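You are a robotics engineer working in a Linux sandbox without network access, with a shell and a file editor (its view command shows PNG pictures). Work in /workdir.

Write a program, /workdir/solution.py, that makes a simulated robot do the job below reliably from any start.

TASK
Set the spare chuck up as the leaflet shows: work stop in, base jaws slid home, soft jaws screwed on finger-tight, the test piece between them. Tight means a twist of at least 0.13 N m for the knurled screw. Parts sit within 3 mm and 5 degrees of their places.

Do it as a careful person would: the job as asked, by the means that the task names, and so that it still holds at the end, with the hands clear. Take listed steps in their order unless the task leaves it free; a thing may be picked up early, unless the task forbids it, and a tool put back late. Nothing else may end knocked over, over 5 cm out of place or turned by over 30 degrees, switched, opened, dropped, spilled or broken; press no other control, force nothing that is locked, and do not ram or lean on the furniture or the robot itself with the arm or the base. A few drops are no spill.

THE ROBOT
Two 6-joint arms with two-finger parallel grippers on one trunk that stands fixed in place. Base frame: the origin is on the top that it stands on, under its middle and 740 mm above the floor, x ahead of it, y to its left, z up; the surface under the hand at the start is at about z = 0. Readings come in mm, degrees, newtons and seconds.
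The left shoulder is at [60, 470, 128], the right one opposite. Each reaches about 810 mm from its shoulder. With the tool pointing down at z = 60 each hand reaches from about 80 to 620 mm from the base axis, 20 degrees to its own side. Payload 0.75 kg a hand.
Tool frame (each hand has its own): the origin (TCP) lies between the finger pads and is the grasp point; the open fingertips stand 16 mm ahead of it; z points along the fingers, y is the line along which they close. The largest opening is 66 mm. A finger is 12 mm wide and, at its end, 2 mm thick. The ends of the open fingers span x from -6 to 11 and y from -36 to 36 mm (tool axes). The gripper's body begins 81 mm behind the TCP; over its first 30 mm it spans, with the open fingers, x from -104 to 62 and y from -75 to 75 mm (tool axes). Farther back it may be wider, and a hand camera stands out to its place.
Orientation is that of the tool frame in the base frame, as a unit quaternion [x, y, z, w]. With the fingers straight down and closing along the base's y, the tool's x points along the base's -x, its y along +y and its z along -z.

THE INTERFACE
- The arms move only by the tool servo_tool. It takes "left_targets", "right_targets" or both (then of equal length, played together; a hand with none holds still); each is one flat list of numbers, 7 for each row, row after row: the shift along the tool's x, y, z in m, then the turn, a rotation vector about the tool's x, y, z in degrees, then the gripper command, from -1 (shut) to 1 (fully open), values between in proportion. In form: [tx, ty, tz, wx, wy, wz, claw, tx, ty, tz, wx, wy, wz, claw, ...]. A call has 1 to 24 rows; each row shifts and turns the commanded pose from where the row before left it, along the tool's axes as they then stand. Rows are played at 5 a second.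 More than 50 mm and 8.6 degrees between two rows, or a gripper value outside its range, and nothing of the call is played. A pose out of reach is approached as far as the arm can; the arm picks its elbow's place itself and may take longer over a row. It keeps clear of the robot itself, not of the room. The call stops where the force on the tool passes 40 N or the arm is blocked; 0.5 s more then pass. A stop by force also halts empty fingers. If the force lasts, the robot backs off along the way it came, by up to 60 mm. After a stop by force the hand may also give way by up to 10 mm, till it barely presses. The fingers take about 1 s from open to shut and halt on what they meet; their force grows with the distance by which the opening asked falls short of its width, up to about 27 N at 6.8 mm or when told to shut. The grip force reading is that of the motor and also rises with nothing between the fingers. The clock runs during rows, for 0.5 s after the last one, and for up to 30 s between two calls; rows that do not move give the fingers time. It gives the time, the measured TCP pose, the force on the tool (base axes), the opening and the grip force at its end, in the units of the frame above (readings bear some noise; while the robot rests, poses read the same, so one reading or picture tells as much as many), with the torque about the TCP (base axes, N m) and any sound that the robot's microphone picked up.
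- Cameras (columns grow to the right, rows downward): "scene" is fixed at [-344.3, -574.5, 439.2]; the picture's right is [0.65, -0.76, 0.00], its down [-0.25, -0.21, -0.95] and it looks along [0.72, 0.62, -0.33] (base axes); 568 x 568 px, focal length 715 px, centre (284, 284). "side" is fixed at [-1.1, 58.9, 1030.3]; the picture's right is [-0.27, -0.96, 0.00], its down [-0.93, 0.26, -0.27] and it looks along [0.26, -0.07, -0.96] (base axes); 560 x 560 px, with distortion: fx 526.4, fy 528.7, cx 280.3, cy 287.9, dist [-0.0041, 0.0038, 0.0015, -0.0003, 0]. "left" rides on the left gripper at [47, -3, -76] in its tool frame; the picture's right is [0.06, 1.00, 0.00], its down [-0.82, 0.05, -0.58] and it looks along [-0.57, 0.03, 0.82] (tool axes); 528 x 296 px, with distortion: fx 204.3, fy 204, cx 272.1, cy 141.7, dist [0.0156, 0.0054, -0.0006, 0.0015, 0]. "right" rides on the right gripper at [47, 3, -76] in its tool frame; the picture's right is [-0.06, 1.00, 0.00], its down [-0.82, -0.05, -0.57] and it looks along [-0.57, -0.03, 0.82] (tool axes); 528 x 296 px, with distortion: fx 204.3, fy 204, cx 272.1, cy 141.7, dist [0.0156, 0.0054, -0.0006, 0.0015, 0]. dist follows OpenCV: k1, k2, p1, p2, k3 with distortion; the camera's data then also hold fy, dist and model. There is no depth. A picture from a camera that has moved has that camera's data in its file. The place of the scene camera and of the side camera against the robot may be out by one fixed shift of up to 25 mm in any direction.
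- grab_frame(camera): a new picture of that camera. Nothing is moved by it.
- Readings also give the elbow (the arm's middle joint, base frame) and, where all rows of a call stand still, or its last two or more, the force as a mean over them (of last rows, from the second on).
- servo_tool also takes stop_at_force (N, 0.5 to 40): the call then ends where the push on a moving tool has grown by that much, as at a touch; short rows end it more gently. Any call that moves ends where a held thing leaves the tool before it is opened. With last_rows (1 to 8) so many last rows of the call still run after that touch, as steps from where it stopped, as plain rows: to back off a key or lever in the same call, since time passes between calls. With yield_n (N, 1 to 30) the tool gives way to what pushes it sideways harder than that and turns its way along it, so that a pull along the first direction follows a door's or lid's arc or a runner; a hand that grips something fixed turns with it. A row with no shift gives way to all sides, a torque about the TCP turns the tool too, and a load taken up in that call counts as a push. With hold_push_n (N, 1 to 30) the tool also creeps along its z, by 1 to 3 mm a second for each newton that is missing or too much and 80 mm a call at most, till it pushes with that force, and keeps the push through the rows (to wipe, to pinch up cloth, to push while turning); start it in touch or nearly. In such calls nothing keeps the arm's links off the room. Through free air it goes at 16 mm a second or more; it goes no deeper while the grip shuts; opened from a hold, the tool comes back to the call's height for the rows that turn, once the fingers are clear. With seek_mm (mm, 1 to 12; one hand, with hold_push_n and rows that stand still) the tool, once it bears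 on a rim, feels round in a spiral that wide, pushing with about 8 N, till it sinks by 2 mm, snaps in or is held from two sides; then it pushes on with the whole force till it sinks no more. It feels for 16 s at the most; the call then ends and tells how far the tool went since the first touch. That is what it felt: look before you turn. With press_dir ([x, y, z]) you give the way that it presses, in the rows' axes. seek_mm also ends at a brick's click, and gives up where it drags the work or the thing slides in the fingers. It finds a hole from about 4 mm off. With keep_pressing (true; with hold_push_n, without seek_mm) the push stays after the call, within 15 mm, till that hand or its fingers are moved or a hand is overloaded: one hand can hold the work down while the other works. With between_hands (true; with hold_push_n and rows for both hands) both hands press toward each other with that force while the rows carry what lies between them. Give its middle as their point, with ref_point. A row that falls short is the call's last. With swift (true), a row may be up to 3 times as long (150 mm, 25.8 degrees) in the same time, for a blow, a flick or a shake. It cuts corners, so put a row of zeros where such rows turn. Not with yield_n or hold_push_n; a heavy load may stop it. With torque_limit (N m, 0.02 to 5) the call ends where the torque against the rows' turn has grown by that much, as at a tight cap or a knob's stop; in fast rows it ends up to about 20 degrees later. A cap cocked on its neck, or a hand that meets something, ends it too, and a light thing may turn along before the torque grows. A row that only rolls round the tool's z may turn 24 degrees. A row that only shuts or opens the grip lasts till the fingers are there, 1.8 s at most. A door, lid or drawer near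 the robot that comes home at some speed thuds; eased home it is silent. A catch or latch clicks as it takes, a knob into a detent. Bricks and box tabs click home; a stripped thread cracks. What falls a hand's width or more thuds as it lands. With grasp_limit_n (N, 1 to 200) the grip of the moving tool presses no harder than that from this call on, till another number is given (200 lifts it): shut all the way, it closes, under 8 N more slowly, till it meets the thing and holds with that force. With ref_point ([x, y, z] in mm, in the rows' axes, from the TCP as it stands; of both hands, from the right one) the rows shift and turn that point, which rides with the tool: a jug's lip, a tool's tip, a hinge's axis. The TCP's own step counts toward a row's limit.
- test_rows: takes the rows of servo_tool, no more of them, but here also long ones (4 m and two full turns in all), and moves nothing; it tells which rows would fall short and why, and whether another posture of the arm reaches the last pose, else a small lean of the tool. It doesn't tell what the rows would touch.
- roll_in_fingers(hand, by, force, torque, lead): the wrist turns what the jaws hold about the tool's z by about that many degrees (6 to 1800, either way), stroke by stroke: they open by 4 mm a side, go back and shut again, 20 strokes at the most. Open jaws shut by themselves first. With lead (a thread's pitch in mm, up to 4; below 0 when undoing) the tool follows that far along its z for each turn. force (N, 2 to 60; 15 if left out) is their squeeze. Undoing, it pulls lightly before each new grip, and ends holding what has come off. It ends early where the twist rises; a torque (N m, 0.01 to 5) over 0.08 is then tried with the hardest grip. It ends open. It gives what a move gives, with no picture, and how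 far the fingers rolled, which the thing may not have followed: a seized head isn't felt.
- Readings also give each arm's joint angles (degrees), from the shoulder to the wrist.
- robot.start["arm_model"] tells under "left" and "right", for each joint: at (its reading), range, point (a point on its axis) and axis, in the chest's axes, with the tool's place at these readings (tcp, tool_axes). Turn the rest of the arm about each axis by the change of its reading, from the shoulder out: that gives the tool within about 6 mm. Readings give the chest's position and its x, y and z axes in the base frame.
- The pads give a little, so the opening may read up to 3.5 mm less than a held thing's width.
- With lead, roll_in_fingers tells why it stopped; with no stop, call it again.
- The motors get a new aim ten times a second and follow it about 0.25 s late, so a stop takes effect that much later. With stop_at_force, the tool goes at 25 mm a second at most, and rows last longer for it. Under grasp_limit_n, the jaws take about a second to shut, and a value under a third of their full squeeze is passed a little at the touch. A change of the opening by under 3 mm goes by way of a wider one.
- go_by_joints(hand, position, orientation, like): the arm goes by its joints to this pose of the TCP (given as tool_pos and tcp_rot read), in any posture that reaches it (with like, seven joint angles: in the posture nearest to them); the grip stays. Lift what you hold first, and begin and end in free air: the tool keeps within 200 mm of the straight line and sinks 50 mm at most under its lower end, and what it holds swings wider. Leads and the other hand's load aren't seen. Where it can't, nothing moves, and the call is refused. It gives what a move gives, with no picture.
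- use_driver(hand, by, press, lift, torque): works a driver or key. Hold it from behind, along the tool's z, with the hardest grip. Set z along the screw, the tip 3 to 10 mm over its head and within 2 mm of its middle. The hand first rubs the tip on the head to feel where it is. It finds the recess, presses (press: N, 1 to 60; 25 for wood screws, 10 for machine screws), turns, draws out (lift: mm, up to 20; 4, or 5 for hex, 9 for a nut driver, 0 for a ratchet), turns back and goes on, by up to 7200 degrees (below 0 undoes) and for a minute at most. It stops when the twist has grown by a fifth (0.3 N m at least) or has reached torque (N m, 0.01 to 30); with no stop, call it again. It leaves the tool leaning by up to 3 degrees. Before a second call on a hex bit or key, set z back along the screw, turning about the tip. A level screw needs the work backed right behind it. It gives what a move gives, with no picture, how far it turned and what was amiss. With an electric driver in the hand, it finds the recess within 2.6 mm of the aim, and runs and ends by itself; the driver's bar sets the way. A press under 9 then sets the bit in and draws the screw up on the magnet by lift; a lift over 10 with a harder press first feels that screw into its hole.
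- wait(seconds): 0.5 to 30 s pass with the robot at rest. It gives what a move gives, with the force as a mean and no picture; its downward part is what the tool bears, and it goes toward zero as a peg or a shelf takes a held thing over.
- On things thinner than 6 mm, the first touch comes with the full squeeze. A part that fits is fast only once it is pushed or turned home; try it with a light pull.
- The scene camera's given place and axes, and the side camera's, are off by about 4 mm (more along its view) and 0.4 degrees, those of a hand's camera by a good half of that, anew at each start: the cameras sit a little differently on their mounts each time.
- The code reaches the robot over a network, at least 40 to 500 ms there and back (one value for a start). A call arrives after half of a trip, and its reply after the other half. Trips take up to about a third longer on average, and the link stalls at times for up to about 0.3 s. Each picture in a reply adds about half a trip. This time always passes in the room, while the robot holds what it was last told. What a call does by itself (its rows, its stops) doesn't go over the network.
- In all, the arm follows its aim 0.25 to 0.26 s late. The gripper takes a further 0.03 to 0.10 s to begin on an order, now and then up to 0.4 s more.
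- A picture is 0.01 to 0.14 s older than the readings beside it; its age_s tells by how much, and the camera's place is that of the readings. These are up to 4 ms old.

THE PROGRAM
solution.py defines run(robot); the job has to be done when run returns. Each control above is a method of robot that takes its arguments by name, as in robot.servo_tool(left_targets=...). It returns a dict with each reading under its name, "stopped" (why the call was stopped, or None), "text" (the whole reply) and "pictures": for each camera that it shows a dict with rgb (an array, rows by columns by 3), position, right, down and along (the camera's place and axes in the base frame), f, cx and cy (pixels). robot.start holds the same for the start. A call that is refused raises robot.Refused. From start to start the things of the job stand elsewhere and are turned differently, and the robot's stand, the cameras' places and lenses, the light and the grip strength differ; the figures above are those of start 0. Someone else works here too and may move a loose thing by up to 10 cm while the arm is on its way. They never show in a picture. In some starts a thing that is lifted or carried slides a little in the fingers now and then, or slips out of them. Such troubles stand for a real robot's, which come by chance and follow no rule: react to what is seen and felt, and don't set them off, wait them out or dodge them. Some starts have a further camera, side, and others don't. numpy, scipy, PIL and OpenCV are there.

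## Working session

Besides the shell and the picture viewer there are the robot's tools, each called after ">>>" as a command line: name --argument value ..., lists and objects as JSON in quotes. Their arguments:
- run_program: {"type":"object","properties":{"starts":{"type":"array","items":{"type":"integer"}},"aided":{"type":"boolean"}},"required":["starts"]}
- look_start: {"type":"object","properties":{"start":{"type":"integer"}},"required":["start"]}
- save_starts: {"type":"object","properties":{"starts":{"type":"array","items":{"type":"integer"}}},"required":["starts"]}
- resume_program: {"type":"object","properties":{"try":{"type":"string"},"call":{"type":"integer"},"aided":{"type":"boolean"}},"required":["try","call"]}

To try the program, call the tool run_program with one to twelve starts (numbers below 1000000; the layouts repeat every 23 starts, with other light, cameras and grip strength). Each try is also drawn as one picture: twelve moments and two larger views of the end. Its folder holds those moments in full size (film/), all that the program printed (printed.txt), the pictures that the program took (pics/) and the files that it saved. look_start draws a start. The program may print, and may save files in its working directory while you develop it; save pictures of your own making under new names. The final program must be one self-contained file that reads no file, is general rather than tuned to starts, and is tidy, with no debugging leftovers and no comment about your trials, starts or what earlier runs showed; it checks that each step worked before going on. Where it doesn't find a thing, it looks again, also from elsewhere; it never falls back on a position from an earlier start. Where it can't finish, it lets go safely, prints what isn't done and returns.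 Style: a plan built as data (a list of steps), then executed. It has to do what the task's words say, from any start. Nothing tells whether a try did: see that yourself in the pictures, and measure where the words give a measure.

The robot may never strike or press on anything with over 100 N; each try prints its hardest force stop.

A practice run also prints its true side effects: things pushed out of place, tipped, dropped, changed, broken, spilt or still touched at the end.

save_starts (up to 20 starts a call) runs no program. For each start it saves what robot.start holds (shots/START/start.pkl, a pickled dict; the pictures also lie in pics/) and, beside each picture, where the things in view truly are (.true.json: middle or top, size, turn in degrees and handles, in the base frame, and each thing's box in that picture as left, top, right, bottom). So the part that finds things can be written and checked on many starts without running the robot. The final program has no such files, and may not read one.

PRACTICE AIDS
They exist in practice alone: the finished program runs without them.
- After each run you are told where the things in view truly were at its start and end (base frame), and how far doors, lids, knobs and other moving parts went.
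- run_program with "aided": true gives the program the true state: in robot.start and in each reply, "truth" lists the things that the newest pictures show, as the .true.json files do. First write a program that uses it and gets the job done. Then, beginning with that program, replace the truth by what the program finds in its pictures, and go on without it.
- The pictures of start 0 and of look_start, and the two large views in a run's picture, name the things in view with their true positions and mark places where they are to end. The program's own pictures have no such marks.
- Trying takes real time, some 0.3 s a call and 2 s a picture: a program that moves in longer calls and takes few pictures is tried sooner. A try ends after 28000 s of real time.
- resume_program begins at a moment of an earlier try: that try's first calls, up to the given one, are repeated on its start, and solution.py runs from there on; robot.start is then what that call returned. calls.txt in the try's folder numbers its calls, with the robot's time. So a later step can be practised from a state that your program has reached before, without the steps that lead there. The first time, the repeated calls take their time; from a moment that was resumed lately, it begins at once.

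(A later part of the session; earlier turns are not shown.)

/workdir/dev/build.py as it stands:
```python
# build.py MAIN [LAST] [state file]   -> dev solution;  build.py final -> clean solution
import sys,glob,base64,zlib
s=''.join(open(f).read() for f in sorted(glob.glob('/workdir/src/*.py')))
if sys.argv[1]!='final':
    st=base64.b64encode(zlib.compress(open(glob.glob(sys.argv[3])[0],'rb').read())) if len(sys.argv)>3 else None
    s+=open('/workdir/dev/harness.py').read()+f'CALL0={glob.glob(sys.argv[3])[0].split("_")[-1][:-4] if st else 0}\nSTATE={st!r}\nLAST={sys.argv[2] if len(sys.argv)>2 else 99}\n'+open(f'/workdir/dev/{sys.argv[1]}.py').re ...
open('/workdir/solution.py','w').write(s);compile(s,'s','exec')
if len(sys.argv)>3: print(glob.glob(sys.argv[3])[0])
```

>>> resume_program --try "024_start26" --call 321 --aided true

```text
start 26: the program ran to its end; ended at 1026 s after 230 calls; force stops 0; side effects: none; picture: runs/025_start26/film.png
truly, at the start (base frame, mm): work stop middle [363.0, 277.0, 17.0], turned 25.0 degrees; base jaw middle [334.0, 206.0, 21.0], turned -14.0 degrees; soft jaw middle [266.0, -105.0, 15.0], turned -13.0 degrees; base jaw middle [161.0, 196.0, 21.0], turned 179.0 degrees; soft jaw middle [162.0, -99.0, 15.0], turned 25.0 degrees; base jaw middle [262.0, 310.0, 21.0], turned 167.0 degrees; soft jaw middle [218.0, -284.0, 15.0], turned 114.0 degrees; test piece middle [270.0, 407.0, 24.0], turned -79.0 degrees; knurled screw middle [410.0, -172.0, 25.0], turned -109.0 degrees; knurled screw middle [394.0, -219.0, 25.0], turned -109.0 degrees; knurled screw middle [377.0, -266.0, 25.0], turned -109.0 degrees; parts bin middle [535.0, -440.0, 63.0], turned -90.0 degrees; screw holder middle [394.0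, -219.0, 12.0], turned -109.0 degrees; leaflet middle [566.0, -5.0, 133.0], turned -89.0 degrees
truly, at the end (base frame, mm): work stop middle [286.0, 50.0, 69.0], turned 5.0 degrees; base jaw middle [224.0, 50.0, 69.0], turned -180.0 degrees; soft jaw middle [226.0, 50.0, 97.0], turned 180.0 degrees; base jaw middle [315.0, 102.0, 69.0], turned 59.0 degrees; soft jaw middle [314.0, 100.0, 97.0], turned 59.0 degrees; base jaw middle [316.0, -3.0, 69.0], turned -60.0 degrees; soft jaw middle [314.0, 0.0, 97.0], turned -60.0 degrees; test piece middle [284.0, 50.0, 110.0], turned -131.0 degrees; knurled screw middle [221.0, 50.0, 97.0], turned 91.0 degrees; knurled screw middle [317.0, 105.0, 97.0], turned 134.0 degrees; knurled screw middle [317.0, -5.0, 97.0], turned 30.0 degrees; screw holder middle [393.0, -220.0, 12.0], turned -109.0 degrees; parts bin middle [535.0, -440.0, 63.0], turned -90.0 degrees; g clamp middle [595.0, 490.0, 13.0], turned -80.0 degrees
```

```bash
cd /workdir; n=$(grep -n 'STEP put the test piece' runs/025_start26/trace.txt | head -1 | cut -d: -f1); sed -n "$((n+8)),+22p" runs/025_start26/trace.txt | cut -c1-150; python3 dev/q6.py 025s26 2>/dev/null | head -3
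```

```text
950 507  move<pick 5 l [-12.6 357.1 -64.0]t0.2 o53.2 F[1 -0 -7]  
955 508  travel<lower 20 l [-1.0 -0.8 41.7]t0.0 o53.2 F[-0 -1 -3]  
955   pic 23 see_load test piece 0.95/0.89 285 [0.4 0.2 0.7 0.2 0.1 0.0]
955   pic 23 look chuck 0.97/0.79 71 [-0.3 0.2 -0.1 -0.0 -0.0 -0.0]
957 510  move<settle 4 l [0.3 -0.4 33.6]t0.2 o53.2 F[3 -5 -3]  
960 511  press<sink_in 8 l [-0.3 -0.3 22.8]t0.2 o53.2 F[3 -4 -3]  
960   pic 24 see_load test piece 0.97/0.94 290 [0.1 -0.0 0.1 0.1 -0.1 -0.0]
960   pic 24 look chuck 0.97/0.78 64 [0.0 -0.1 0.2 -0.0 0.0 0.0]
963 513  press<sink_in 10 l [-0.2 -1.1 1.5]t0.3 o53.2 F[-2 0 15]  
964 514  ease<release 1 l [-0.2 -1.2 1.5]t0.3 o53.2 F[-1 3 -5]  
965 515  grip<release 1 l [287.5 49.3 132.6] o61.2 F[0 -0 -0]  
967 516  move<release 6 l [286.9 49.1 169.3] o61.2 F[-1 1 -2]  
968 517  grip<release 1 l [286.6 49.2 169.9] o66.1 F[1 -0 -2]  
968   pic 25 look chuck 0.96/0.89 131 [-0.1 -0.0 -0.2 -0.0 0.0 -0.0]
968   pic 25 measure test piece 0.94/0.91 284 [-0.7 -1.1 1.0 0.0 0.1 -0.0]
968 === STATE 21 call 518
968 STEP bring the jaw up to the test piece (slot 1)
973 519  travel<approach 18 l [226.2 48.6 143.2] o25.5 F[1 -1 2]  
973   pic 26 look chuck 1.00/0.87 71 [0.5 0.1 0.5 0.0 0.0 0.0]
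973   pic 26 measure knurled screw 0.94/0.87 143 [-0.1 0.2 0.3 0.0 0.1 -0.0]
975 521  grip<shift_jaw 1 l [225.1 49.1 140.0] o30.4 F[-1 3 -0]  
976 522  move<settle 2 l [228.7 48.6 144.3] o30.4 F[-1 0 -2]  
978 523  move<settle 4 l [228.8 48.9 130.5] o30.4 F[1 -1 2]  
025s26 0 L1.4/1.2 L2.4/2.2 B2.5/2.8 B1.0/0.8
025s26 1 0 0 0 0 0 T0.2/0.3 T0.4/0.3 L0.3/0.3 L1.2/0.8 L1.6/1.5 B1.5/1.5 B0.2/0.3
025s26 2 1 -0 1 1 0 T1.0/0.3 T0.5/0.2 L0.3/0.2 L1.3/1.2 L1.8/1.4 B1.7/1.4 B0.8/0.8
```

```bash
cd /workdir && python3 dev/build.py m1
```

```text
(no output)
```

>>> run_program --starts '[23,28,30,33,35,37,38,39,40,41,42,44]' --aided true

```text
start 23: the program ran to its end; ended at 1116 s after 605 calls; force stops 0; side effects: none; picture: runs/026_start23/film.png
truly, at the start (base frame, mm): work stop middle [418.0, 185.0, 17.0], turned -116.0 degrees; base jaw middle [218.0, 205.0, 21.0], turned -159.0 degrees; soft jaw middle [186.0, -137.0, 15.0], turned -27.0 degrees; base jaw middle [217.0, 273.0, 21.0], turned 140.0 degrees; soft jaw middle [282.0, -127.0, 15.0], turned -6.0 degrees; base jaw middle [330.0, 320.0, 21.0], turned 170.0 degrees; soft jaw middle [252.0, -280.0, 15.0], turned -1.0 degrees; test piece middle [361.0, 384.0, 24.0], turned -95.0 degrees; knurled screw middle [377.0, -195.0, 25.0], turned -93.0 degrees; knurled screw middle [374.0, -245.0, 25.0], turned -93.0 degrees; knurled screw middle [372.0, -294.0, 25.0], turned -93.0 degrees; screw holder middle [374.0, -245.0, 12.0], turned -93.0 degrees; parts bin middle [535.0, -440.0, 63.0], turned -90.0 degrees; g clamp middle [595.0, 490.0, 13.0], turned -80.0 degrees
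truly, at the end (base frame, mm): work stop middle [285.0, 50.0, 69.0], turned -132.0 degrees; base jaw middle [225.0, 50.0, 69.0], turned -180.0 degrees; soft jaw middle [314.0, 101.0, 97.0], turned 59.0 degrees; base jaw middle [316.0, 103.0, 69.0], turned 59.0 degrees; soft jaw middle [227.0, 50.0, 97.0], turned 180.0 degrees; base jaw middle [315.0, -2.0, 69.0], turned -60.0 degrees; soft jaw middle [314.0, 0.0, 97.0], turned -61.0 degrees; test piece middle [285.0, 51.0, 110.0], turned -135.0 degrees; knurled screw middle [222.0, 50.0, 97.0], turned 92.0 degrees; knurled screw middle [317.0, 106.0, 97.0], turned 172.0 degrees; knurled screw middle [317.0, -5.0, 97.0], turned 45.0 degrees; screw holder middle [374.0, -245.0, 12.0], turned -93.0 degrees; parts bin middle [535.0, -440.0, 63.0], turned -90.0 degrees; g clamp middle [595.0, 490.0, 13.0], turned -80.0 degrees
189 slide a base jaw home (slot 2): the base jaw has slipped from the fingers

start 28: the program ran to its end; ended at 1157 s after 572 calls; force stops 0; side effects: none; picture: runs/026_start28/film.png
truly, at the start (base frame, mm): work stop middle [364.0, 206.0, 17.0], turned 93.0 degrees; base jaw middle [189.0, 169.0, 21.0], turned 25.0 degrees; soft jaw middle [149.0, -159.0, 15.0], turned -3.0 degrees; base jaw middle [290.0, 200.0, 21.0], turned -161.0 degrees; soft jaw middle [165.0, -219.0, 15.0], turned -11.0 degrees; base jaw middle [296.0, 322.0, 21.0], turned 52.0 degrees; soft jaw middle [313.0, -321.0, 15.0], turned -147.0 degrees; test piece middle [386.0, 317.0, 24.0], turned -80.0 degrees; knurled screw middle [329.0, -150.0, 25.0], turned -67.0 degrees; knurled screw middle [349.0, -196.0, 25.0], turned -67.0 degrees; knurled screw middle [369.0, -242.0,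 25.0], turned -67.0 degrees; g clamp middle [545.0, 440.0, 13.0], turned -80.0 degrees; screw holder middle [349.0, -196.0, 12.0], turned -67.0 degrees; parts bin middle [485.0, -490.0, 63.0], turned -90.0 degrees
truly, at the end (base frame, mm): work stop middle [235.0, 0.0, 69.0], turned 99.0 degrees; base jaw middle [174.0, 0.0, 69.0], turned 180.0 degrees; soft jaw middle [177.0, 0.0, 97.0], turned 179.0 degrees; base jaw middle [265.0, 53.0, 69.0], turned 60.0 degrees; soft jaw middle [264.0, 50.0, 97.0], turned 59.0 degrees; base jaw middle [266.0, -53.0, 69.0], turned -60.0 degrees; soft jaw middle [264.0, -50.0, 97.0], turned -60.0 degrees; test piece middle [235.0, 0.0, 110.0], turned -113.0 degrees; knurled screw middle [171.0, 0.0, 97.0], turned 155.0 degrees; knurled screw middle [267.0, 55.0, 97.0], turned -177.0 degrees; knurled screw middle [267.0, -55.0, 97.0], turned 64.0 degrees; parts bin middle [485.0, -490.0, 63.0], turned -90.0 degrees; screw holder middle [349.0, -196.0, 12.0], turned -67.0 degrees; g clamp middle [545.0, 440.0, 13.0], turned -80.0 degrees
352 put a soft jaw on (slot 2): the soft jaw isn't where it was

start 30: the program ran to its end; ended at 1007 s after 548 calls; force stops 0; side effects: none; picture: runs/026_start30/film.png
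truly, at the start (base frame, mm): work stop middle [411.0, 146.0, 17.0], turned -127.0 degrees; base jaw middle [299.0, 159.0, 21.0], turned 164.0 degrees; soft jaw middle [279.0, -169.0, 15.0], turned -65.0 degrees; base jaw middle [148.0, 221.0, 21.0], turned -144.0 degrees; soft jaw middle [168.0, -152.0, 15.0], turned -15.0 degrees; base jaw middle [340.0, 238.0, 21.0], turned 38.0 degrees; soft jaw middle [206.0, -290.0, 15.0], turned -18.0 degrees; test piece middle [433.0, 324.0, 24.0], turned -100.0 degrees; knurled screw middle [386.0, -160.0, 25.0], turned -81.0 degrees; knurled screw middle [394.0, -209.0, 25.0], turned -81.0 degrees; knurled screw middle [401.0, -259.0, 25.0], turned -81.0 degrees; parts bin middle [535.0, -490.0, 63.0], turned -90.0 degrees; screw holder middle [394.0, -209.0, 12.0], turned -81.0 degrees; leaflet middle [569.0, 0.0, 133.0], turned -90.0 degrees
truly, at the end (base frame, mm): work stop middle [285.0, 0.0, 69.0], turned -127.0 degrees; base jaw middle [224.0, 0.0, 69.0], turned 180.0 degrees; soft jaw middle [227.0, 0.0, 97.0], turned 180.0 degrees; base jaw middle [316.0, -53.0, 69.0], turned -60.0 degrees; soft jaw middle [314.0, 50.0, 97.0], turned 58.0 degrees; base jaw middle [315.0, 53.0, 69.0], turned 59.0 degrees; soft jaw middle [314.0, -50.0, 97.0], turned -61.0 degrees; test piece middle [285.0, 0.0, 110.0], turned -134.0 degrees; knurled screw middle [221.0, 0.0, 97.0], turned 1.0 degrees; knurled screw middle [317.0, 55.0, 97.0], turned 164.0 degrees; knurled screw middle [317.0, -55.0, 97.0], turned 61.0 degrees; screw holder middle [392.0, -210.0, 12.0], turned -81.0 degrees; parts bin middle [535.0, -490.0, 63.0], turned -90.0 degrees; g clamp middle [595.0, 440.0, 13.0], turned -80.0 degrees

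start 33: the program ran to its end; ended at 1038 s after 574 calls; force stops 0; side effects: none; picture: runs/026_start33/film.png
truly, at the start (base frame, mm): work stop middle [411.0, 259.0, 17.0], turned -71.0 degrees; base jaw middle [302.0, 215.0, 21.0], turned 25.0 degrees; soft jaw middle [289.0, -122.0, 15.0], turned -22.0 degrees; base jaw middle [229.0, 241.0, 21.0], turned 84.0 degrees; soft jaw middle [368.0, -188.0, 15.0], turned 15.0 degrees; base jaw middle [260.0, 366.0, 21.0], turned -164.0 degrees; soft jaw middle [427.0, -263.0, 15.0], turned 10.0 degrees; test piece middle [510.0, 346.0, 24.0], turned -62.0 degrees; knurled screw middle [483.0, -85.0, 25.0], turned -89.0 degrees; knurled screw middle [483.0, -135.0, 25.0], turned -89.0 degrees; knurled screw middle [484.0, -185.0, 25.0], turned -89.0 degrees; screw holder middle [483.0, -135.0, 12.0], turned -89.0 degrees; leaflet middle [619.0, 50.0, 133.0], turned -90.0 degrees; parts bin middle [585.0, -440.0, 63.0], turned -90.0 degrees
truly, at the end (base frame, mm): work stop middle [335.0, 50.0, 69.0], turned -69.0 degrees; base jaw middle [274.0, 50.0, 69.0], turned 180.0 degrees; soft jaw middle [276.0, 51.0, 97.0], turned 179.0 degrees; base jaw middle [365.0, 102.0, 69.0], turned 60.0 degrees; soft jaw middle [364.0, 100.0, 97.0], turned 60.0 degrees; base jaw middle [365.0, -2.0, 69.0], turned -60.0 degrees; soft jaw middle [364.0, 0.0, 97.0], turned -60.0 degrees; test piece middle [334.0, 50.0, 110.0], turned -91.0 degrees; knurled screw middle [271.0, 50.0, 97.0], turned 105.0 degrees; knurled screw middle [367.0, 105.0, 97.0], turned -178.0 degrees; knurled screw middle [367.0, -5.0, 97.0], turned -144.0 degrees; parts bin middle [585.0, -440.0, 63.0], turned -90.0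 degrees; screw holder middle [483.0, -135.0, 12.0], turned -89.0 degrees; g clamp middle [645.0, 490.0, 13.0], turned -80.0 degrees
123 put the work stop in: the work stop isn't where it was
293 slide a base jaw home (slot 3): the base jaw has slipped from the fingers

start 35: the program ran to its end; ended at 991 s after 575 calls; force stops 0; side effects: none; picture: runs/026_start35/film.png
truly, at the start (base frame, mm): work stop middle [369.0, 236.0, 17.0], turned -80.0 degrees; base jaw middle [189.0, 204.0, 21.0], turned -178.0 degrees; soft jaw middle [161.0, -118.0, 15.0], turned 15.0 degrees; base jaw middle [309.0, 312.0, 21.0], turned -146.0 degrees; soft jaw middle [137.0, -196.0, 15.0], turned 4.0 degrees; base jaw middle [182.0, 334.0, 21.0], turned 84.0 degrees; soft jaw middle [224.0, -234.0, 15.0], turned 27.0 degrees; test piece middle [350.0, 387.0, 24.0], turned 83.0 degrees; knurled screw middle [371.0, -114.0, 25.0], turned -125.0 degrees; knurled screw middle [342.0, -155.0, 25.0], turned -125.0 degrees; knurled screw middle [313.0, -196.0, 25.0], turned -125.0 degrees; leaflet middle [519.0, 50.0, 133.0], turned -90.0 degrees; parts bin middle [485.0, -440.0, 63.0], turned -90.0 degrees; screw holder middle [342.0, -155.0, 12.0], turned -125.0 degrees
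truly, at the end (base frame, mm): work stop middle [235.0, 50.0, 69.0], turned -80.0 degrees; base jaw middle [174.0, 50.0, 69.0], turned 180.0 degrees; soft jaw middle [177.0, 50.0, 97.0], turned -180.0 degrees; base jaw middle [266.0, 103.0, 69.0], turned 59.0 degrees; soft jaw middle [264.0, 101.0, 97.0], turned 59.0 degrees; base jaw middle [265.0, -2.0, 69.0], turned -60.0 degrees; soft jaw middle [264.0, 0.0, 97.0], turned -60.0 degrees; test piece middle [235.0, 51.0, 110.0], turned 38.0 degrees; knurled screw middle [171.0, 50.0, 97.0], turned -120.0 degrees; knurled screw middle [267.0, 106.0, 97.0], turned 135.0 degrees; knurled screw middle [267.0, -5.0, 97.0], turned 15.0 degrees; parts bin middle [485.0, -440.0, 63.0], turned -90.0 degrees; screw holder middle [341.0, -156.0, 12.0], turned -125.0 degrees; g clamp middle [545.0, 490.0, 13.0], turned -80.0 degrees; leaflet middle [519.0, 50.0, 133.0], turned -90.0 degrees
367 put a soft jaw on (slot 3): the soft jaw isn't where it was

start 37: the program ran to its end; ended at 872 s after 507 calls; force stops 0; side effects: none; picture: runs/026_start37/film.png
truly, at the start (base frame, mm): work stop middle [333.0, 206.0, 17.0], turned -95.0 degrees; base jaw middle [191.0, 227.0, 21.0], turned -138.0 degrees; soft jaw middle [219.0, -108.0, 15.0], turned 26.0 degrees; base jaw middle [278.0, 305.0, 21.0], turned -176.0 degrees; soft jaw middle [134.0, -114.0, 15.0], turned -13.0 degrees; base jaw middle [175.0, 329.0, 21.0], turned -158.0 degrees; soft jaw middle [217.0, -198.0, 15.0], turned -120.0 degrees; test piece middle [421.0, 326.0, 24.0], turned 23.0 degrees; knurled screw middle [309.0, -124.0, 25.0], turned -74.0 degrees; knurled screw middle [323.0, -172.0, 25.0], turned -74.0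 degrees; knurled screw middle [337.0, -220.0, 25.0], turned -74.0 degrees; leaflet middle [514.0, 36.0, 133.0], turned -92.0 degrees; screw holder middle [323.0, -172.0, 12.0], turned -74.0 degrees; parts bin middle [485.0, -440.0, 63.0], turned -90.0 degrees
truly, at the end (base frame, mm): work stop middle [235.0, 50.0, 69.0], turned -97.0 degrees; base jaw middle [174.0, 50.0, 69.0], turned -180.0 degrees; soft jaw middle [177.0, 50.0, 97.0], turned -180.0 degrees; base jaw middle [265.0, 102.0, 69.0], turned 59.0 degrees; soft jaw middle [264.0, 100.0, 97.0], turned 59.0 degrees; base jaw middle [266.0, -2.0, 69.0], turned -60.0 degrees; soft jaw middle [265.0, 0.0, 97.0], turned -61.0 degrees; test piece middle [235.0, 50.0, 110.0], turned -3.0 degrees; knurled screw middle [171.0, 50.0, 97.0], turned 167.0 degrees; knurled screw middle [267.0, 105.0, 97.0], turned -119.0 degrees; knurled screw middle [267.0, -5.0, 97.0], turned 49.0 degrees; parts bin middle [485.0, -440.0, 63.0], turned -90.0 degrees; screw holder middle [323.0, -172.0, 12.0], turned -74.0 degrees; g clamp middle [545.0, 490.0, 13.0], turned -80.0 degrees

start 38: the program ran to its end; ended at 975 s after 549 calls; force stops 0; side effects: none; picture: runs/026_start38/film.png
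truly, at the start (base frame, mm): work stop middle [317.0, 294.0, 17.0], turned -65.0 degrees; base jaw middle [327.0, 198.0, 21.0], turned -53.0 degrees; soft jaw middle [133.0, -138.0, 15.0], turned 146.0 degrees; base jaw middle [132.0, 266.0, 21.0], turned 116.0 degrees; soft jaw middle [126.0, -69.0, 15.0], turned -27.0 degrees; base jaw middle [343.0, 363.0, 21.0], turned 163.0 degrees; soft jaw middle [128.0, -246.0, 15.0], turned 26.0 degrees; test piece middle [426.0, 325.0, 24.0], turned -177.0 degrees; knurled screw middle [324.0, -156.0, 25.0], turned -80.0 degrees; knurled screw middle [333.0, -205.0, 25.0], turned -80.0 degrees; knurled screw middle [341.0, -255.0, 25.0], turned -80.0 degrees; leaflet middle [493.0, 70.0, 133.0], turned -90.0 degrees; parts bin middle [485.0, -440.0, 63.0], turned -90.0 degrees; screw holder middle [333.0, -205.0, 12.0], turned -80.0 degrees
truly, at the end (base frame, mm): work stop middle [235.0, 50.0, 69.0], turned -59.0 degrees; base jaw middle [174.0, 50.0, 69.0], turned 179.0 degrees; soft jaw middle [264.0, 101.0, 97.0], turned 59.0 degrees; base jaw middle [266.0, 103.0, 69.0], turned 59.0 degrees; soft jaw middle [176.0, 50.0, 97.0], turned 180.0 degrees; base jaw middle [265.0, -2.0, 69.0], turned -60.0 degrees; soft jaw middle [264.0, 0.0, 97.0], turned -61.0 degrees; test piece middle [235.0, 51.0, 110.0], turned 109.0 degrees; knurled screw middle [171.0, 50.0, 97.0], turned 167.0 degrees; knurled screw middle [267.0, 105.0, 97.0], turned -126.0 degrees; knurled screw middle [267.0, -5.0, 97.0], turned 58.0 degrees; screw holder middle [333.0, -206.0, 12.0], turned -80.0 degrees; parts bin middle [485.0, -440.0, 63.0], turned -90.0 degrees; g clamp middle [545.0, 490.0, 13.0], turned -80.0 degrees; leaflet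 middle [493.0, 70.0, 133.0], turned -90.0 degrees

start 39: the program ran to its end; ended at 1504 s after 789 calls; force stops 0; side effects: none; picture: runs/026_start39/film.png
truly, at the start (base frame, mm): work stop middle [422.0, 237.0, 17.0], turned 128.0 degrees; base jaw middle [255.0, 213.0, 21.0], turned 149.0 degrees; soft jaw middle [201.0, -163.0, 15.0], turned 178.0 degrees; base jaw middle [289.0, 274.0, 21.0], turned -160.0 degrees; soft jaw middle [301.0, -136.0, 15.0], turned -150.0 degrees; base jaw middle [285.0, 365.0, 21.0], turned -175.0 degrees; soft jaw middle [256.0, -275.0, 15.0], turned -3.0 degrees; test piece middle [436.0, 336.0, 24.0], turned -79.0 degrees; knurled screw middle [379.0, -114.0, 25.0], turned -64.0 degrees; knurled screw middle [401.0, -159.0, 25.0], turned -64.0 degrees; knurled screw middle [424.0, -204.0, 25.0], turned -64.0 degrees; screw holder middle [401.0, -159.0, 12.0], turned -64.0 degrees; leaflet middle [569.0, 50.0, 133.0], turned -90.0 degrees; parts bin middle [535.0, -440.0, 63.0], turned -90.0 degrees
truly, at the end (base frame, mm): work stop middle [285.0, 50.0, 69.0], turned 123.0 degrees; base jaw middle [213.0, 50.0, 69.0], turned -180.0 degrees; soft jaw middle [201.0, -163.0, 15.0], turned 178.0 degrees; base jaw middle [315.0, 102.0, 69.0], turned 60.0 degrees; soft jaw middle [303.0, -123.0, 15.0], turned -150.0 degrees; base jaw middle [315.0, -2.0, 69.0], turned -60.0 degrees; soft jaw middle [256.0, -275.0, 15.0], turned -3.0 degrees; test piece middle [436.0, 336.0, 24.0], turned -79.0 degrees; knurled screw middle [379.0, -114.0, 25.0], turned -64.0 degrees; knurled screw middle [401.0, -159.0, 25.0], turned -64.0 degrees; knurled screw middle [424.0, -204.0, 25.0], turned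 -64.0 degrees; screw holder middle [401.0, -159.0, 12.0], turned -64.0 degrees; leaflet middle [569.0, 50.0, 133.0], turned -90.0 degrees; parts bin middle [535.0, -440.0, 63.0], turned -90.0 degrees; g clamp middle [595.0, 490.0, 13.0], turned -80.0 degrees
129 put the work stop in: the work stop isn't where it was
467 put a soft jaw on (slot 1): the soft jaw doesn't go into its place
632 put a soft jaw on (slot 1): the soft jaw doesn't go into its place
803 put a soft jaw on (slot 1): the soft jaw doesn't go into its place
975 put a soft jaw on (slot 1): the soft jaw doesn't go into its place
1150 put a soft jaw on (slot 1): the soft jaw doesn't go into its place
1320 put a soft jaw on (slot 1): the soft jaw doesn't go into its place
1485 put a soft jaw on (slot 1): the soft jaw doesn't go into its place
1504 GAVE UP at 5

start 40: the program ran to its end; ended at 1072 s after 616 calls; force stops 0; side effects: none; picture: runs/026_start40/film.png
truly, at the start (base frame, mm): work stop middle [472.0, 256.0, 17.0], turned 170.0 degrees; base jaw middle [215.0, 279.0, 21.0], turned 153.0 degrees; soft jaw middle [285.0, -86.0, 15.0], turned 75.0 degrees; base jaw middle [334.0, 285.0, 21.0], turned -150.0 degrees; soft jaw middle [347.0, -133.0, 15.0], turned -60.0 degrees; base jaw middle [329.0, 352.0, 21.0], turned -24.0 degrees; soft jaw middle [230.0, -181.0, 15.0], turned 11.0 degrees; test piece middle [493.0, 441.0, 24.0], turned -114.0 degrees; knurled screw middle [418.0, -83.0, 25.0], turned -68.0 degrees; knurled screw middle [437.0, -129.0, 25.0], turned -68.0 degrees; knurled screw middle [456.0, -175.0, 25.0], turned -68.0 degrees; screw holder middle [437.0, -129.0, 12.0], turned -68.0 degrees; leaflet middle [619.0, 100.0, 133.0],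 turned -90.0 degrees; parts bin middle [585.0, -390.0, 63.0], turned -90.0 degrees
truly, at the end (base frame, mm): work stop middle [335.0, 100.0, 69.0], turned 176.0 degrees; base jaw middle [365.0, 153.0, 69.0], turned 60.0 degrees; soft jaw middle [277.0, 100.0, 97.0], turned -179.0 degrees; base jaw middle [274.0, 100.0, 69.0], turned -179.0 degrees; soft jaw middle [364.0, 151.0, 97.0], turned 58.0 degrees; base jaw middle [365.0, 48.0, 69.0], turned -61.0 degrees; soft jaw middle [364.0, 50.0, 97.0], turned -61.0 degrees; test piece middle [334.0, 100.0, 110.0], turned -156.0 degrees; knurled screw middle [271.0, 100.0, 97.0], turned -148.0 degrees; knurled screw middle [367.0, 155.0, 97.0], turned 32.0 degrees; knurled screw middle [367.0, 45.0, 97.0], turned -119.0 degrees; parts bin middle [585.0, -390.0, 63.0], turned -90.0 degrees; screw holder middle [437.0, -127.0, 12.0], turned -67.0 degrees
214 slide a base jaw home (slot 1): the base jaw has slipped from the fingers

start 41: the program ran to its end; ended at 1134 s after 490 calls; force stops 3, the hardest at 48 N; side effects: none; picture: runs/026_start41/film.png
truly, at the start (base frame, mm): work stop middle [316.0, 266.0, 17.0], turned 106.0 degrees; base jaw middle [169.0, 192.0, 21.0], turned -169.0 degrees; soft jaw middle [154.0, -145.0, 15.0], turned 1.0 degrees; base jaw middle [117.0, 262.0, 21.0], turned 147.0 degrees; soft jaw middle [140.0, -207.0, 15.0], turned -164.0 degrees; base jaw middle [234.0, 282.0, 21.0], turned 164.0 degrees; soft jaw middle [240.0, -143.0, 15.0], turned -38.0 degrees; test piece middle [380.0, 345.0, 24.0], turned -69.0 degrees; knurled screw middle [325.0, -180.0, 25.0], turned -82.0 degrees; knurled screw middle [333.0, -230.0, 25.0], turned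 -82.0 degrees; knurled screw middle [340.0, -279.0, 25.0], turned -82.0 degrees; screw holder middle [333.0, -230.0, 12.0], turned -82.0 degrees; parts bin middle [485.0, -440.0, 63.0], turned -90.0 degrees; g clamp middle [545.0, 490.0, 13.0], turned -80.0 degrees; leaflet middle [508.0, 28.0, 133.0], turned -86.0 degrees
truly, at the end (base frame, mm): work stop middle [235.0, 50.0, 69.0], turned 105.0 degrees; base jaw middle [140.0, 50.0, 68.0], turned -180.0 degrees; soft jaw middle [177.0, 49.0, 97.0], turned 176.0 degrees; base jaw middle [265.0, -2.0, 69.0], turned -60.0 degrees; soft jaw middle [140.0, -207.0, 15.0], turned -164.0 degrees; base jaw middle [265.0, 102.0, 69.0], turned 60.0 degrees; soft jaw middle [175.0, 96.0, 82.0], turned 149.0 degrees; test piece middle [380.0, 345.0, 24.0], turned -69.0 degrees; knurled screw middle [325.0, -180.0, 25.0], turned -82.0 degrees; knurled screw middle [333.0, -230.0, 25.0], turned -82.0 degrees; knurled screw middle [340.0, -279.0, 25.0], turned -82.0 degrees; screw holder middle [333.0, -230.0, 12.0], turned -82.0 degrees; parts bin middle [485.0, -440.0, 63.0], turned -90.0 degrees; leaflet middle [508.0, 28.0, 133.0], turned -86.0 degrees
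348 put a soft jaw on (slot 1): the soft jaw can't be seen in its place
668 put a soft jaw on (slot 1): the soft jaw doesn't go into its place
729 put a soft jaw on (slot 1): the fingers didn't shut on the part
778 put a soft jaw on (slot 1): the fingers didn't shut on the part
945 put a soft jaw on (slot 1): the soft jaw doesn't go into its place
1074 put a soft jaw on (slot 1): the soft jaw can't be seen in its place
1128 put a soft jaw on (slot 1): something is in the way of the left hand
1134 GAVE UP at 5

start 42: the program ran to its end; ended at 709 s after 260 calls; force stops 0; side effects: none; picture: runs/026_start42/film.png
truly, at the start (base frame, mm): work stop middle [328.0, 322.0, 17.0], turned -88.0 degrees; base jaw middle [277.0, 250.0, 21.0], turned 173.0 degrees; soft jaw middle [164.0, -65.0, 15.0], turned 178.0 degrees; base jaw middle [189.0, 325.0, 21.0], turned 178.0 degrees; soft jaw middle [126.0, -135.0, 15.0], turned -30.0 degrees; base jaw middle [182.0, 383.0, 21.0], turned 176.0 degrees; soft jaw middle [241.0, -220.0, 15.0], turned -29.0 degrees; test piece middle [356.0, 419.0, 24.0], turned -90.0 degrees; knurled screw middle [330.0, -92.0, 25.0], turned -89.0 degrees; knurled screw middle [331.0, -142.0, 25.0], turned -89.0 degrees; knurled screw middle [332.0, -192.0, 25.0], turned -89.0 degrees; parts bin middle [485.0, -390.0, 63.0], turned -90.0 degrees; leaflet middle [511.0, 32.0, 133.0], turned -89.0 degrees; screw holder middle [331.0, -142.0, 12.0], turned -89.0 degrees
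truly, at the end (base frame, mm): work stop middle [234.0, 100.0, 69.0], turned -87.0 degrees; base jaw middle [175.0, 100.0, 69.0], turned 180.0 degrees; soft jaw middle [164.0, -65.0, 15.0], turned 178.0 degrees; base jaw middle [265.0, 152.0, 69.0], turned 60.0 degrees; soft jaw middle [126.0, -135.0, 15.0], turned -30.0 degrees; base jaw middle [182.0, 383.0, 21.0], turned 176.0 degrees; soft jaw middle [241.0, -220.0, 15.0], turned -29.0 degrees; test piece middle [356.0, 419.0, 24.0], turned -90.0 degrees; knurled screw middle [330.0, -92.0, 25.0], turned -89.0 degrees; knurled screw middle [331.0, -142.0, 25.0], turned -89.0 degrees; knurled screw middle [332.0, -192.0, 25.0], turned -89.0 degrees; parts bin middle [485.0, -390.0, 63.0], turned -90.0 degrees; screw holder middle [331.0, -142.0, 12.0], turned -89.0 degrees; g clamp middle [545.0, 540.0, 13.0], turned -80.0 degrees
178 slide a base jaw home (slot 2): the base jaw has slipped from the fingers
234 slide a base jaw home (slot 2): the base jaw has slipped from the fingers
482 slide a base jaw home (slot 3): something is in the way of the left hand
517 slide a base jaw home (slot 3): something is in the way of the left hand
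546 slide a base jaw home (slot 3): something is in the way of the left hand
587 slide a base jaw home (slot 3): something is in the way of the left hand
617 slide a base jaw home (slot 3): something is in the way of the left hand
660 slide a base jaw home (slot 3): something is in the way of the left hand
702 slide a base jaw home (slot 3): something is in the way of the left hand
709 GAVE UP at 4

start 44: the program ran to its end; ended at 442 s after 200 calls; force stops 0; side effects: none; picture: runs/026_start44/film.png
truly, at the start (base frame, mm): work stop middle [298.0, 275.0, 17.0], turned -87.0 degrees; base jaw middle [345.0, 195.0, 21.0], turned 177.0 degrees; soft jaw middle [144.0, -98.0, 15.0], turned 5.0 degrees; base jaw middle [144.0, 241.0, 21.0], turned 102.0 degrees; soft jaw middle [125.0, -178.0, 15.0], turned 5.0 degrees; base jaw middle [159.0, 348.0, 21.0], turned -172.0 degrees; soft jaw middle [264.0, -218.0, 15.0], turned 52.0 degrees; test piece middle [400.0, 355.0, 24.0], turned 115.0 degrees; knurled screw middle [347.0, -175.0, 25.0], turned -91.0 degrees; knurled screw middle [346.0, -225.0, 25.0], turned -91.0 degrees; knurled screw middle [346.0, -275.0, 25.0], turned -91.0 degrees; screw holder middle [346.0, -225.0, 12.0], turned -91.0 degrees; g clamp middle [545.0, 490.0, 13.0], turned -80.0 degrees; parts bin middle [485.0, -440.0, 63.0], turned -90.0 degrees; leaflet middle [506.0, 40.0, 133.0], turned -92.0 degrees
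truly, at the end (base frame, mm): work stop middle [235.0, 50.0, 69.0], turned -87.0 degrees; base jaw middle [175.0, 50.0, 69.0], turned -180.0 degrees; soft jaw middle [144.0, -98.0, 15.0], turned 5.0 degrees; base jaw middle [265.0, 102.0, 69.0], turned 60.0 degrees; soft jaw middle [125.0, -178.0, 15.0], turned 5.0 degrees; base jaw middle [158.0, 353.0, 21.0], turned -173.0 degrees; soft jaw middle [264.0, -218.0, 15.0], turned 52.0 degrees; test piece middle [400.0, 355.0, 24.0], turned 115.0 degrees; knurled screw middle [347.0, -175.0, 25.0], turned -91.0 degrees; knurled screw middle [346.0, -225.0, 25.0], turned -91.0 degrees; knurled screw middle [346.0, -275.0, 25.0], turned -91.0 degrees; screw holder middle [346.0, -225.0, 12.0], turned -91.0 degrees; parts bin middle [485.0, -440.0, 63.0], turned -90.0 degrees
229 slide a base jaw home (slot 3): the base jaw has slipped from the fingers
259 slide a base jaw home (slot 3): something is in the way of the left hand
285 slide a base jaw home (slot 3): something is in the way of the left hand
310 slide a base jaw home (slot 3): something is in the way of the left hand
334 slide a base jaw home (slot 3): something is in the way of the left hand
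396 slide a base jaw home (slot 3): something is in the way of the left hand
437 slide a base jaw home (slot 3): something is in the way of the left hand
442 GAVE UP at 4
```

```bash
cd /workdir; for s in 42 44; do n=$(grep -n 'STEP slide a base jaw home (slot 3' runs/026_start$s/trace.txt | head -1 | cut -d: -f1); sed -n "$n,+32p" runs/026_start$s/trace.txt | grep -v '<recover' | cut -c1-190; grep PLAN runs/026_start$s/trace.txt | tail -5 | cut -c1-130; done
```

```text
470 STEP slide a base jaw home (slot 3)
470 PLAN base jaw [62 20 34] left pitch 0 cost 0 slack 106 [-37 -30 156 0 53 147] [-65 25 80 0 73 -5] cpu 0.0
476 173  travel<take 24 l [221.7 313.8 135.0] o37.9 F[3 -3 1]  
480 174  travel<take 15 l [177.8 373.1 75.9] o37.9 F[-0 0 3]  
480   pic 37 measure base jaw 0.84/0.68 209 [-0.0 1.0 -0.1 -0.0 0.0 -0.5]
482 176  move<settle 6 l [178.3 372.7 60.8] o37.9 F[-0 -0 3]  left hand out of reach, approached as far as the arm can: row 3 (row 3: the arm would meet the robot's body; short by 4.0 mm and
482 SETBACK slide a base jaw home (slot 3): something is in the way of the left hand
494 183  travel<survey 21 l [142.1 402.8 165.9] o65.8 F[-1 2 -2]  
494 SURVEY pics 38 38 missing [] cpu 8
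494 PLAN base jaw [62 20 34] left pitch 20 cost 20 slack 177 [-26 -13 145 -8 66 163] [-65 13 101 3 44 -7] cpu 0.0
508 185  travel<take 24 l [178.2 374.7 90.5] o37.9 F[1 1 1]  
509 186  travel<take 1 l [177.8 374.5 89.9] o37.9 F[2 0 2]  
509   pic 39 measure base jaw 0.81/0.70 177 [0.5 -0.2 -0.4 0.0 0.0 -0.0]
512 188  move<settle 4 l [176.1 376.5 86.8] o37.9 F[0 -1 2]  
513 189  move<settle 3 l [174.7 377.1 85.2] o37.9 F[0 0 2]  
515 190  move<settle 3 l [173.5 377.2 81.5] o37.9 F[-0 -1 0]  
516 191  move<settle 3 l [173.2 378.2 81.5] o37.9 F[-1 -0 1]  
517 192  move<settle 7 l [170.8 379.0 81.7] o37.9 F[1 -1 1]  left hand out of reach, approached as far as the arm can: row 1 (row 1: the arm would meet the robot's body; short by 4.0 mm and 
517 SETBACK slide a base jaw home (slot 3): something is in the way of the left hand
529 199  travel<survey 22 l [143.2 403.2 149.2] o65.8 F[-1 -0 -2]  
529 SURVEY pics 40 40 missing [] cpu 8
529 PLAN base jaw [62 20 34] left pitch 0 cost 40 slack 106 [-37 -30 156 0 53 147] [-65 25 80 0 73 -5] cpu 0.0
570 PLAN base jaw [62 20 34] left pitch 20 cost 60 slack 177 [-27 -13 145 -7 66 163] [-65 13 101 3 44 -7] cpu 0.1
599 PLAN base jaw [62 20 34] left pitch 40 cost 61 slack 249 [-21 4 136 -10 79 169] [-66 6 119 16 14 -21] cpu 0.1
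642 PLAN base jaw [62 20 34] left pitch -40 cost 78 slack 255 [-22 5 135 -10 78 -11] [-67 6 121 18 13 157] cpu 0.1
683 PLAN base jaw [62 20 34] left pitch 0 cost 80 slack 106 [-37 -30 156 0 53 148] [-65 25 80 0 73 -5] cpu 0.1
217 STEP slide a base jaw home (slot 3)
217 PLAN base jaw [62 20 34] left pitch 10 cost 10 slack 97 [-44 -22 151 -7 57 133] [-68 28 78 4 63 -10] cpu 0.0
221 104  travel<take 16 l [168.4 335.6 76.9] o37.8 F[-0 0 2]  
221   pic 27 measure base jaw 0.80/0.71 227 [0.2 0.1 -1.4 0.0 0.1 -0.1]
223 106  move<settle 7 l [166.8 335.0 48.7] o37.8 F[1 1 3]  left hand out of reach, approached as far as the arm can: row 6 (row 6: the arm would meet the robot's body; short by 6.0 mm and 0
224 107  move<settle 3 l [166.3 335.6 48.5] o37.8 F[-0 0 0]  left hand out of reach, approached as far as the arm can: row 2 (row 2: the arm would meet the robot's body; short by 4.0 mm and 
225 108  move<settle 3 l [163.7 337.4 48.8] o37.8 F[1 -0 -2]  
226 109  move<settle 3 l [163.7 337.4 48.8] o37.8 F[0 0 -0]  left hand out of reach, approached as far as the arm can: row 1 (row 1: the arm would meet the robot's body; short by 3.0 mm and 
227 110  grip<shut_on 1 l [163.4 337.6 49.0] o19.8 F[-0 2 1]  
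228 111  move<pick 5 l [-357.2 83.0 -36.4 -1.2 1.2 -112.3] o0.0 F[1 -0 2]  stopped in row 3 (left hand): the held thing left the tool; the commanded pose is now the measured one
229 112 go_by take_aim<move 0 l [-361.6 81.7 -41.5 -2.6 1.6 -112.4] o0.0 F[0 0 1]  
229 SETBACK slide a base jaw home (slot 3): the base jaw has slipped from the fingers
240 119  travel<survey 19 l [132.0 375.9 145.3] o65.7 F[0 -0 -2]  
240 SURVEY pics 28 28 missing [] cpu 8
240 PLAN base jaw [62 20 34] left pitch 10 cost 10 slack 97 [-43 -23 152 -7 57 134] [-68 28 78 4 63 -10] cpu 0.0
253 121  travel<take 22 l [163.3 343.8 91.5] o37.5 F[-0 0 1]  left hand out of reach, approached as far as the arm can: row 20 (row 20: the arm would meet the robot's body; short by 5.0 mm a
253   pic 29 measure base jaw 0.86/0.81 208 [0.0 0.5 -1.2 0.0 0.0 -0.1]
254 123  move<settle 4 l [161.3 344.5 87.8] o37.5 F[0 0 2]  
256 124  move<settle 3 l [160.8 345.2 85.5] o37.5 F[-1 -1 2]  
257 125  move<settle 3 l [159.5 346.6 84.5] o37.5 F[0 0 1]  
258 126  move<settle 3 l [158.9 347.4 82.0] o37.5 F[1 1 2]  
259 127  move<settle 7 l [158.7 347.9 81.9] o37.5 F[-1 -0 1]  left hand out of reach, approached as far as the arm can: row 1 (row 1: the arm would meet the robot's body; short by 6.0 mm and
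259 SETBACK slide a base jaw home (slot 3): something is in the way of the left hand
319 PLAN base jaw [62 20 34] left pitch 10 cost 50 slack 97 [-43 -23 152 -6 57 134] [-68 28 78 4 63 -10] cpu 0.1
344 PLAN base jaw [62 20 34] left pitch 30 cost 70 slack 169 [-29 -9 145 -16 68 153] [-70 17 100 11 33 -16] cpu 0.1
360 PLAN base jaw [62 20 34] left pitch 10 cost 10 slack 97 [-66 -31 157 15 51 -84] [-68 28 78 4 63 -10] cpu 0.0
369 PLAN base jaw [62 20 34] left pitch 30 cost 70 slack 169 [-29 -8 145 -16 68 154] [-70 17 100 11 33 -16] cpu 0.1
419 PLAN base jaw [62 20 34] left pitch 30 cost 70 slack 169 [-29 -9 145 -16 68 153] [-70 17 100 11 33 -16] cpu 0.1
```

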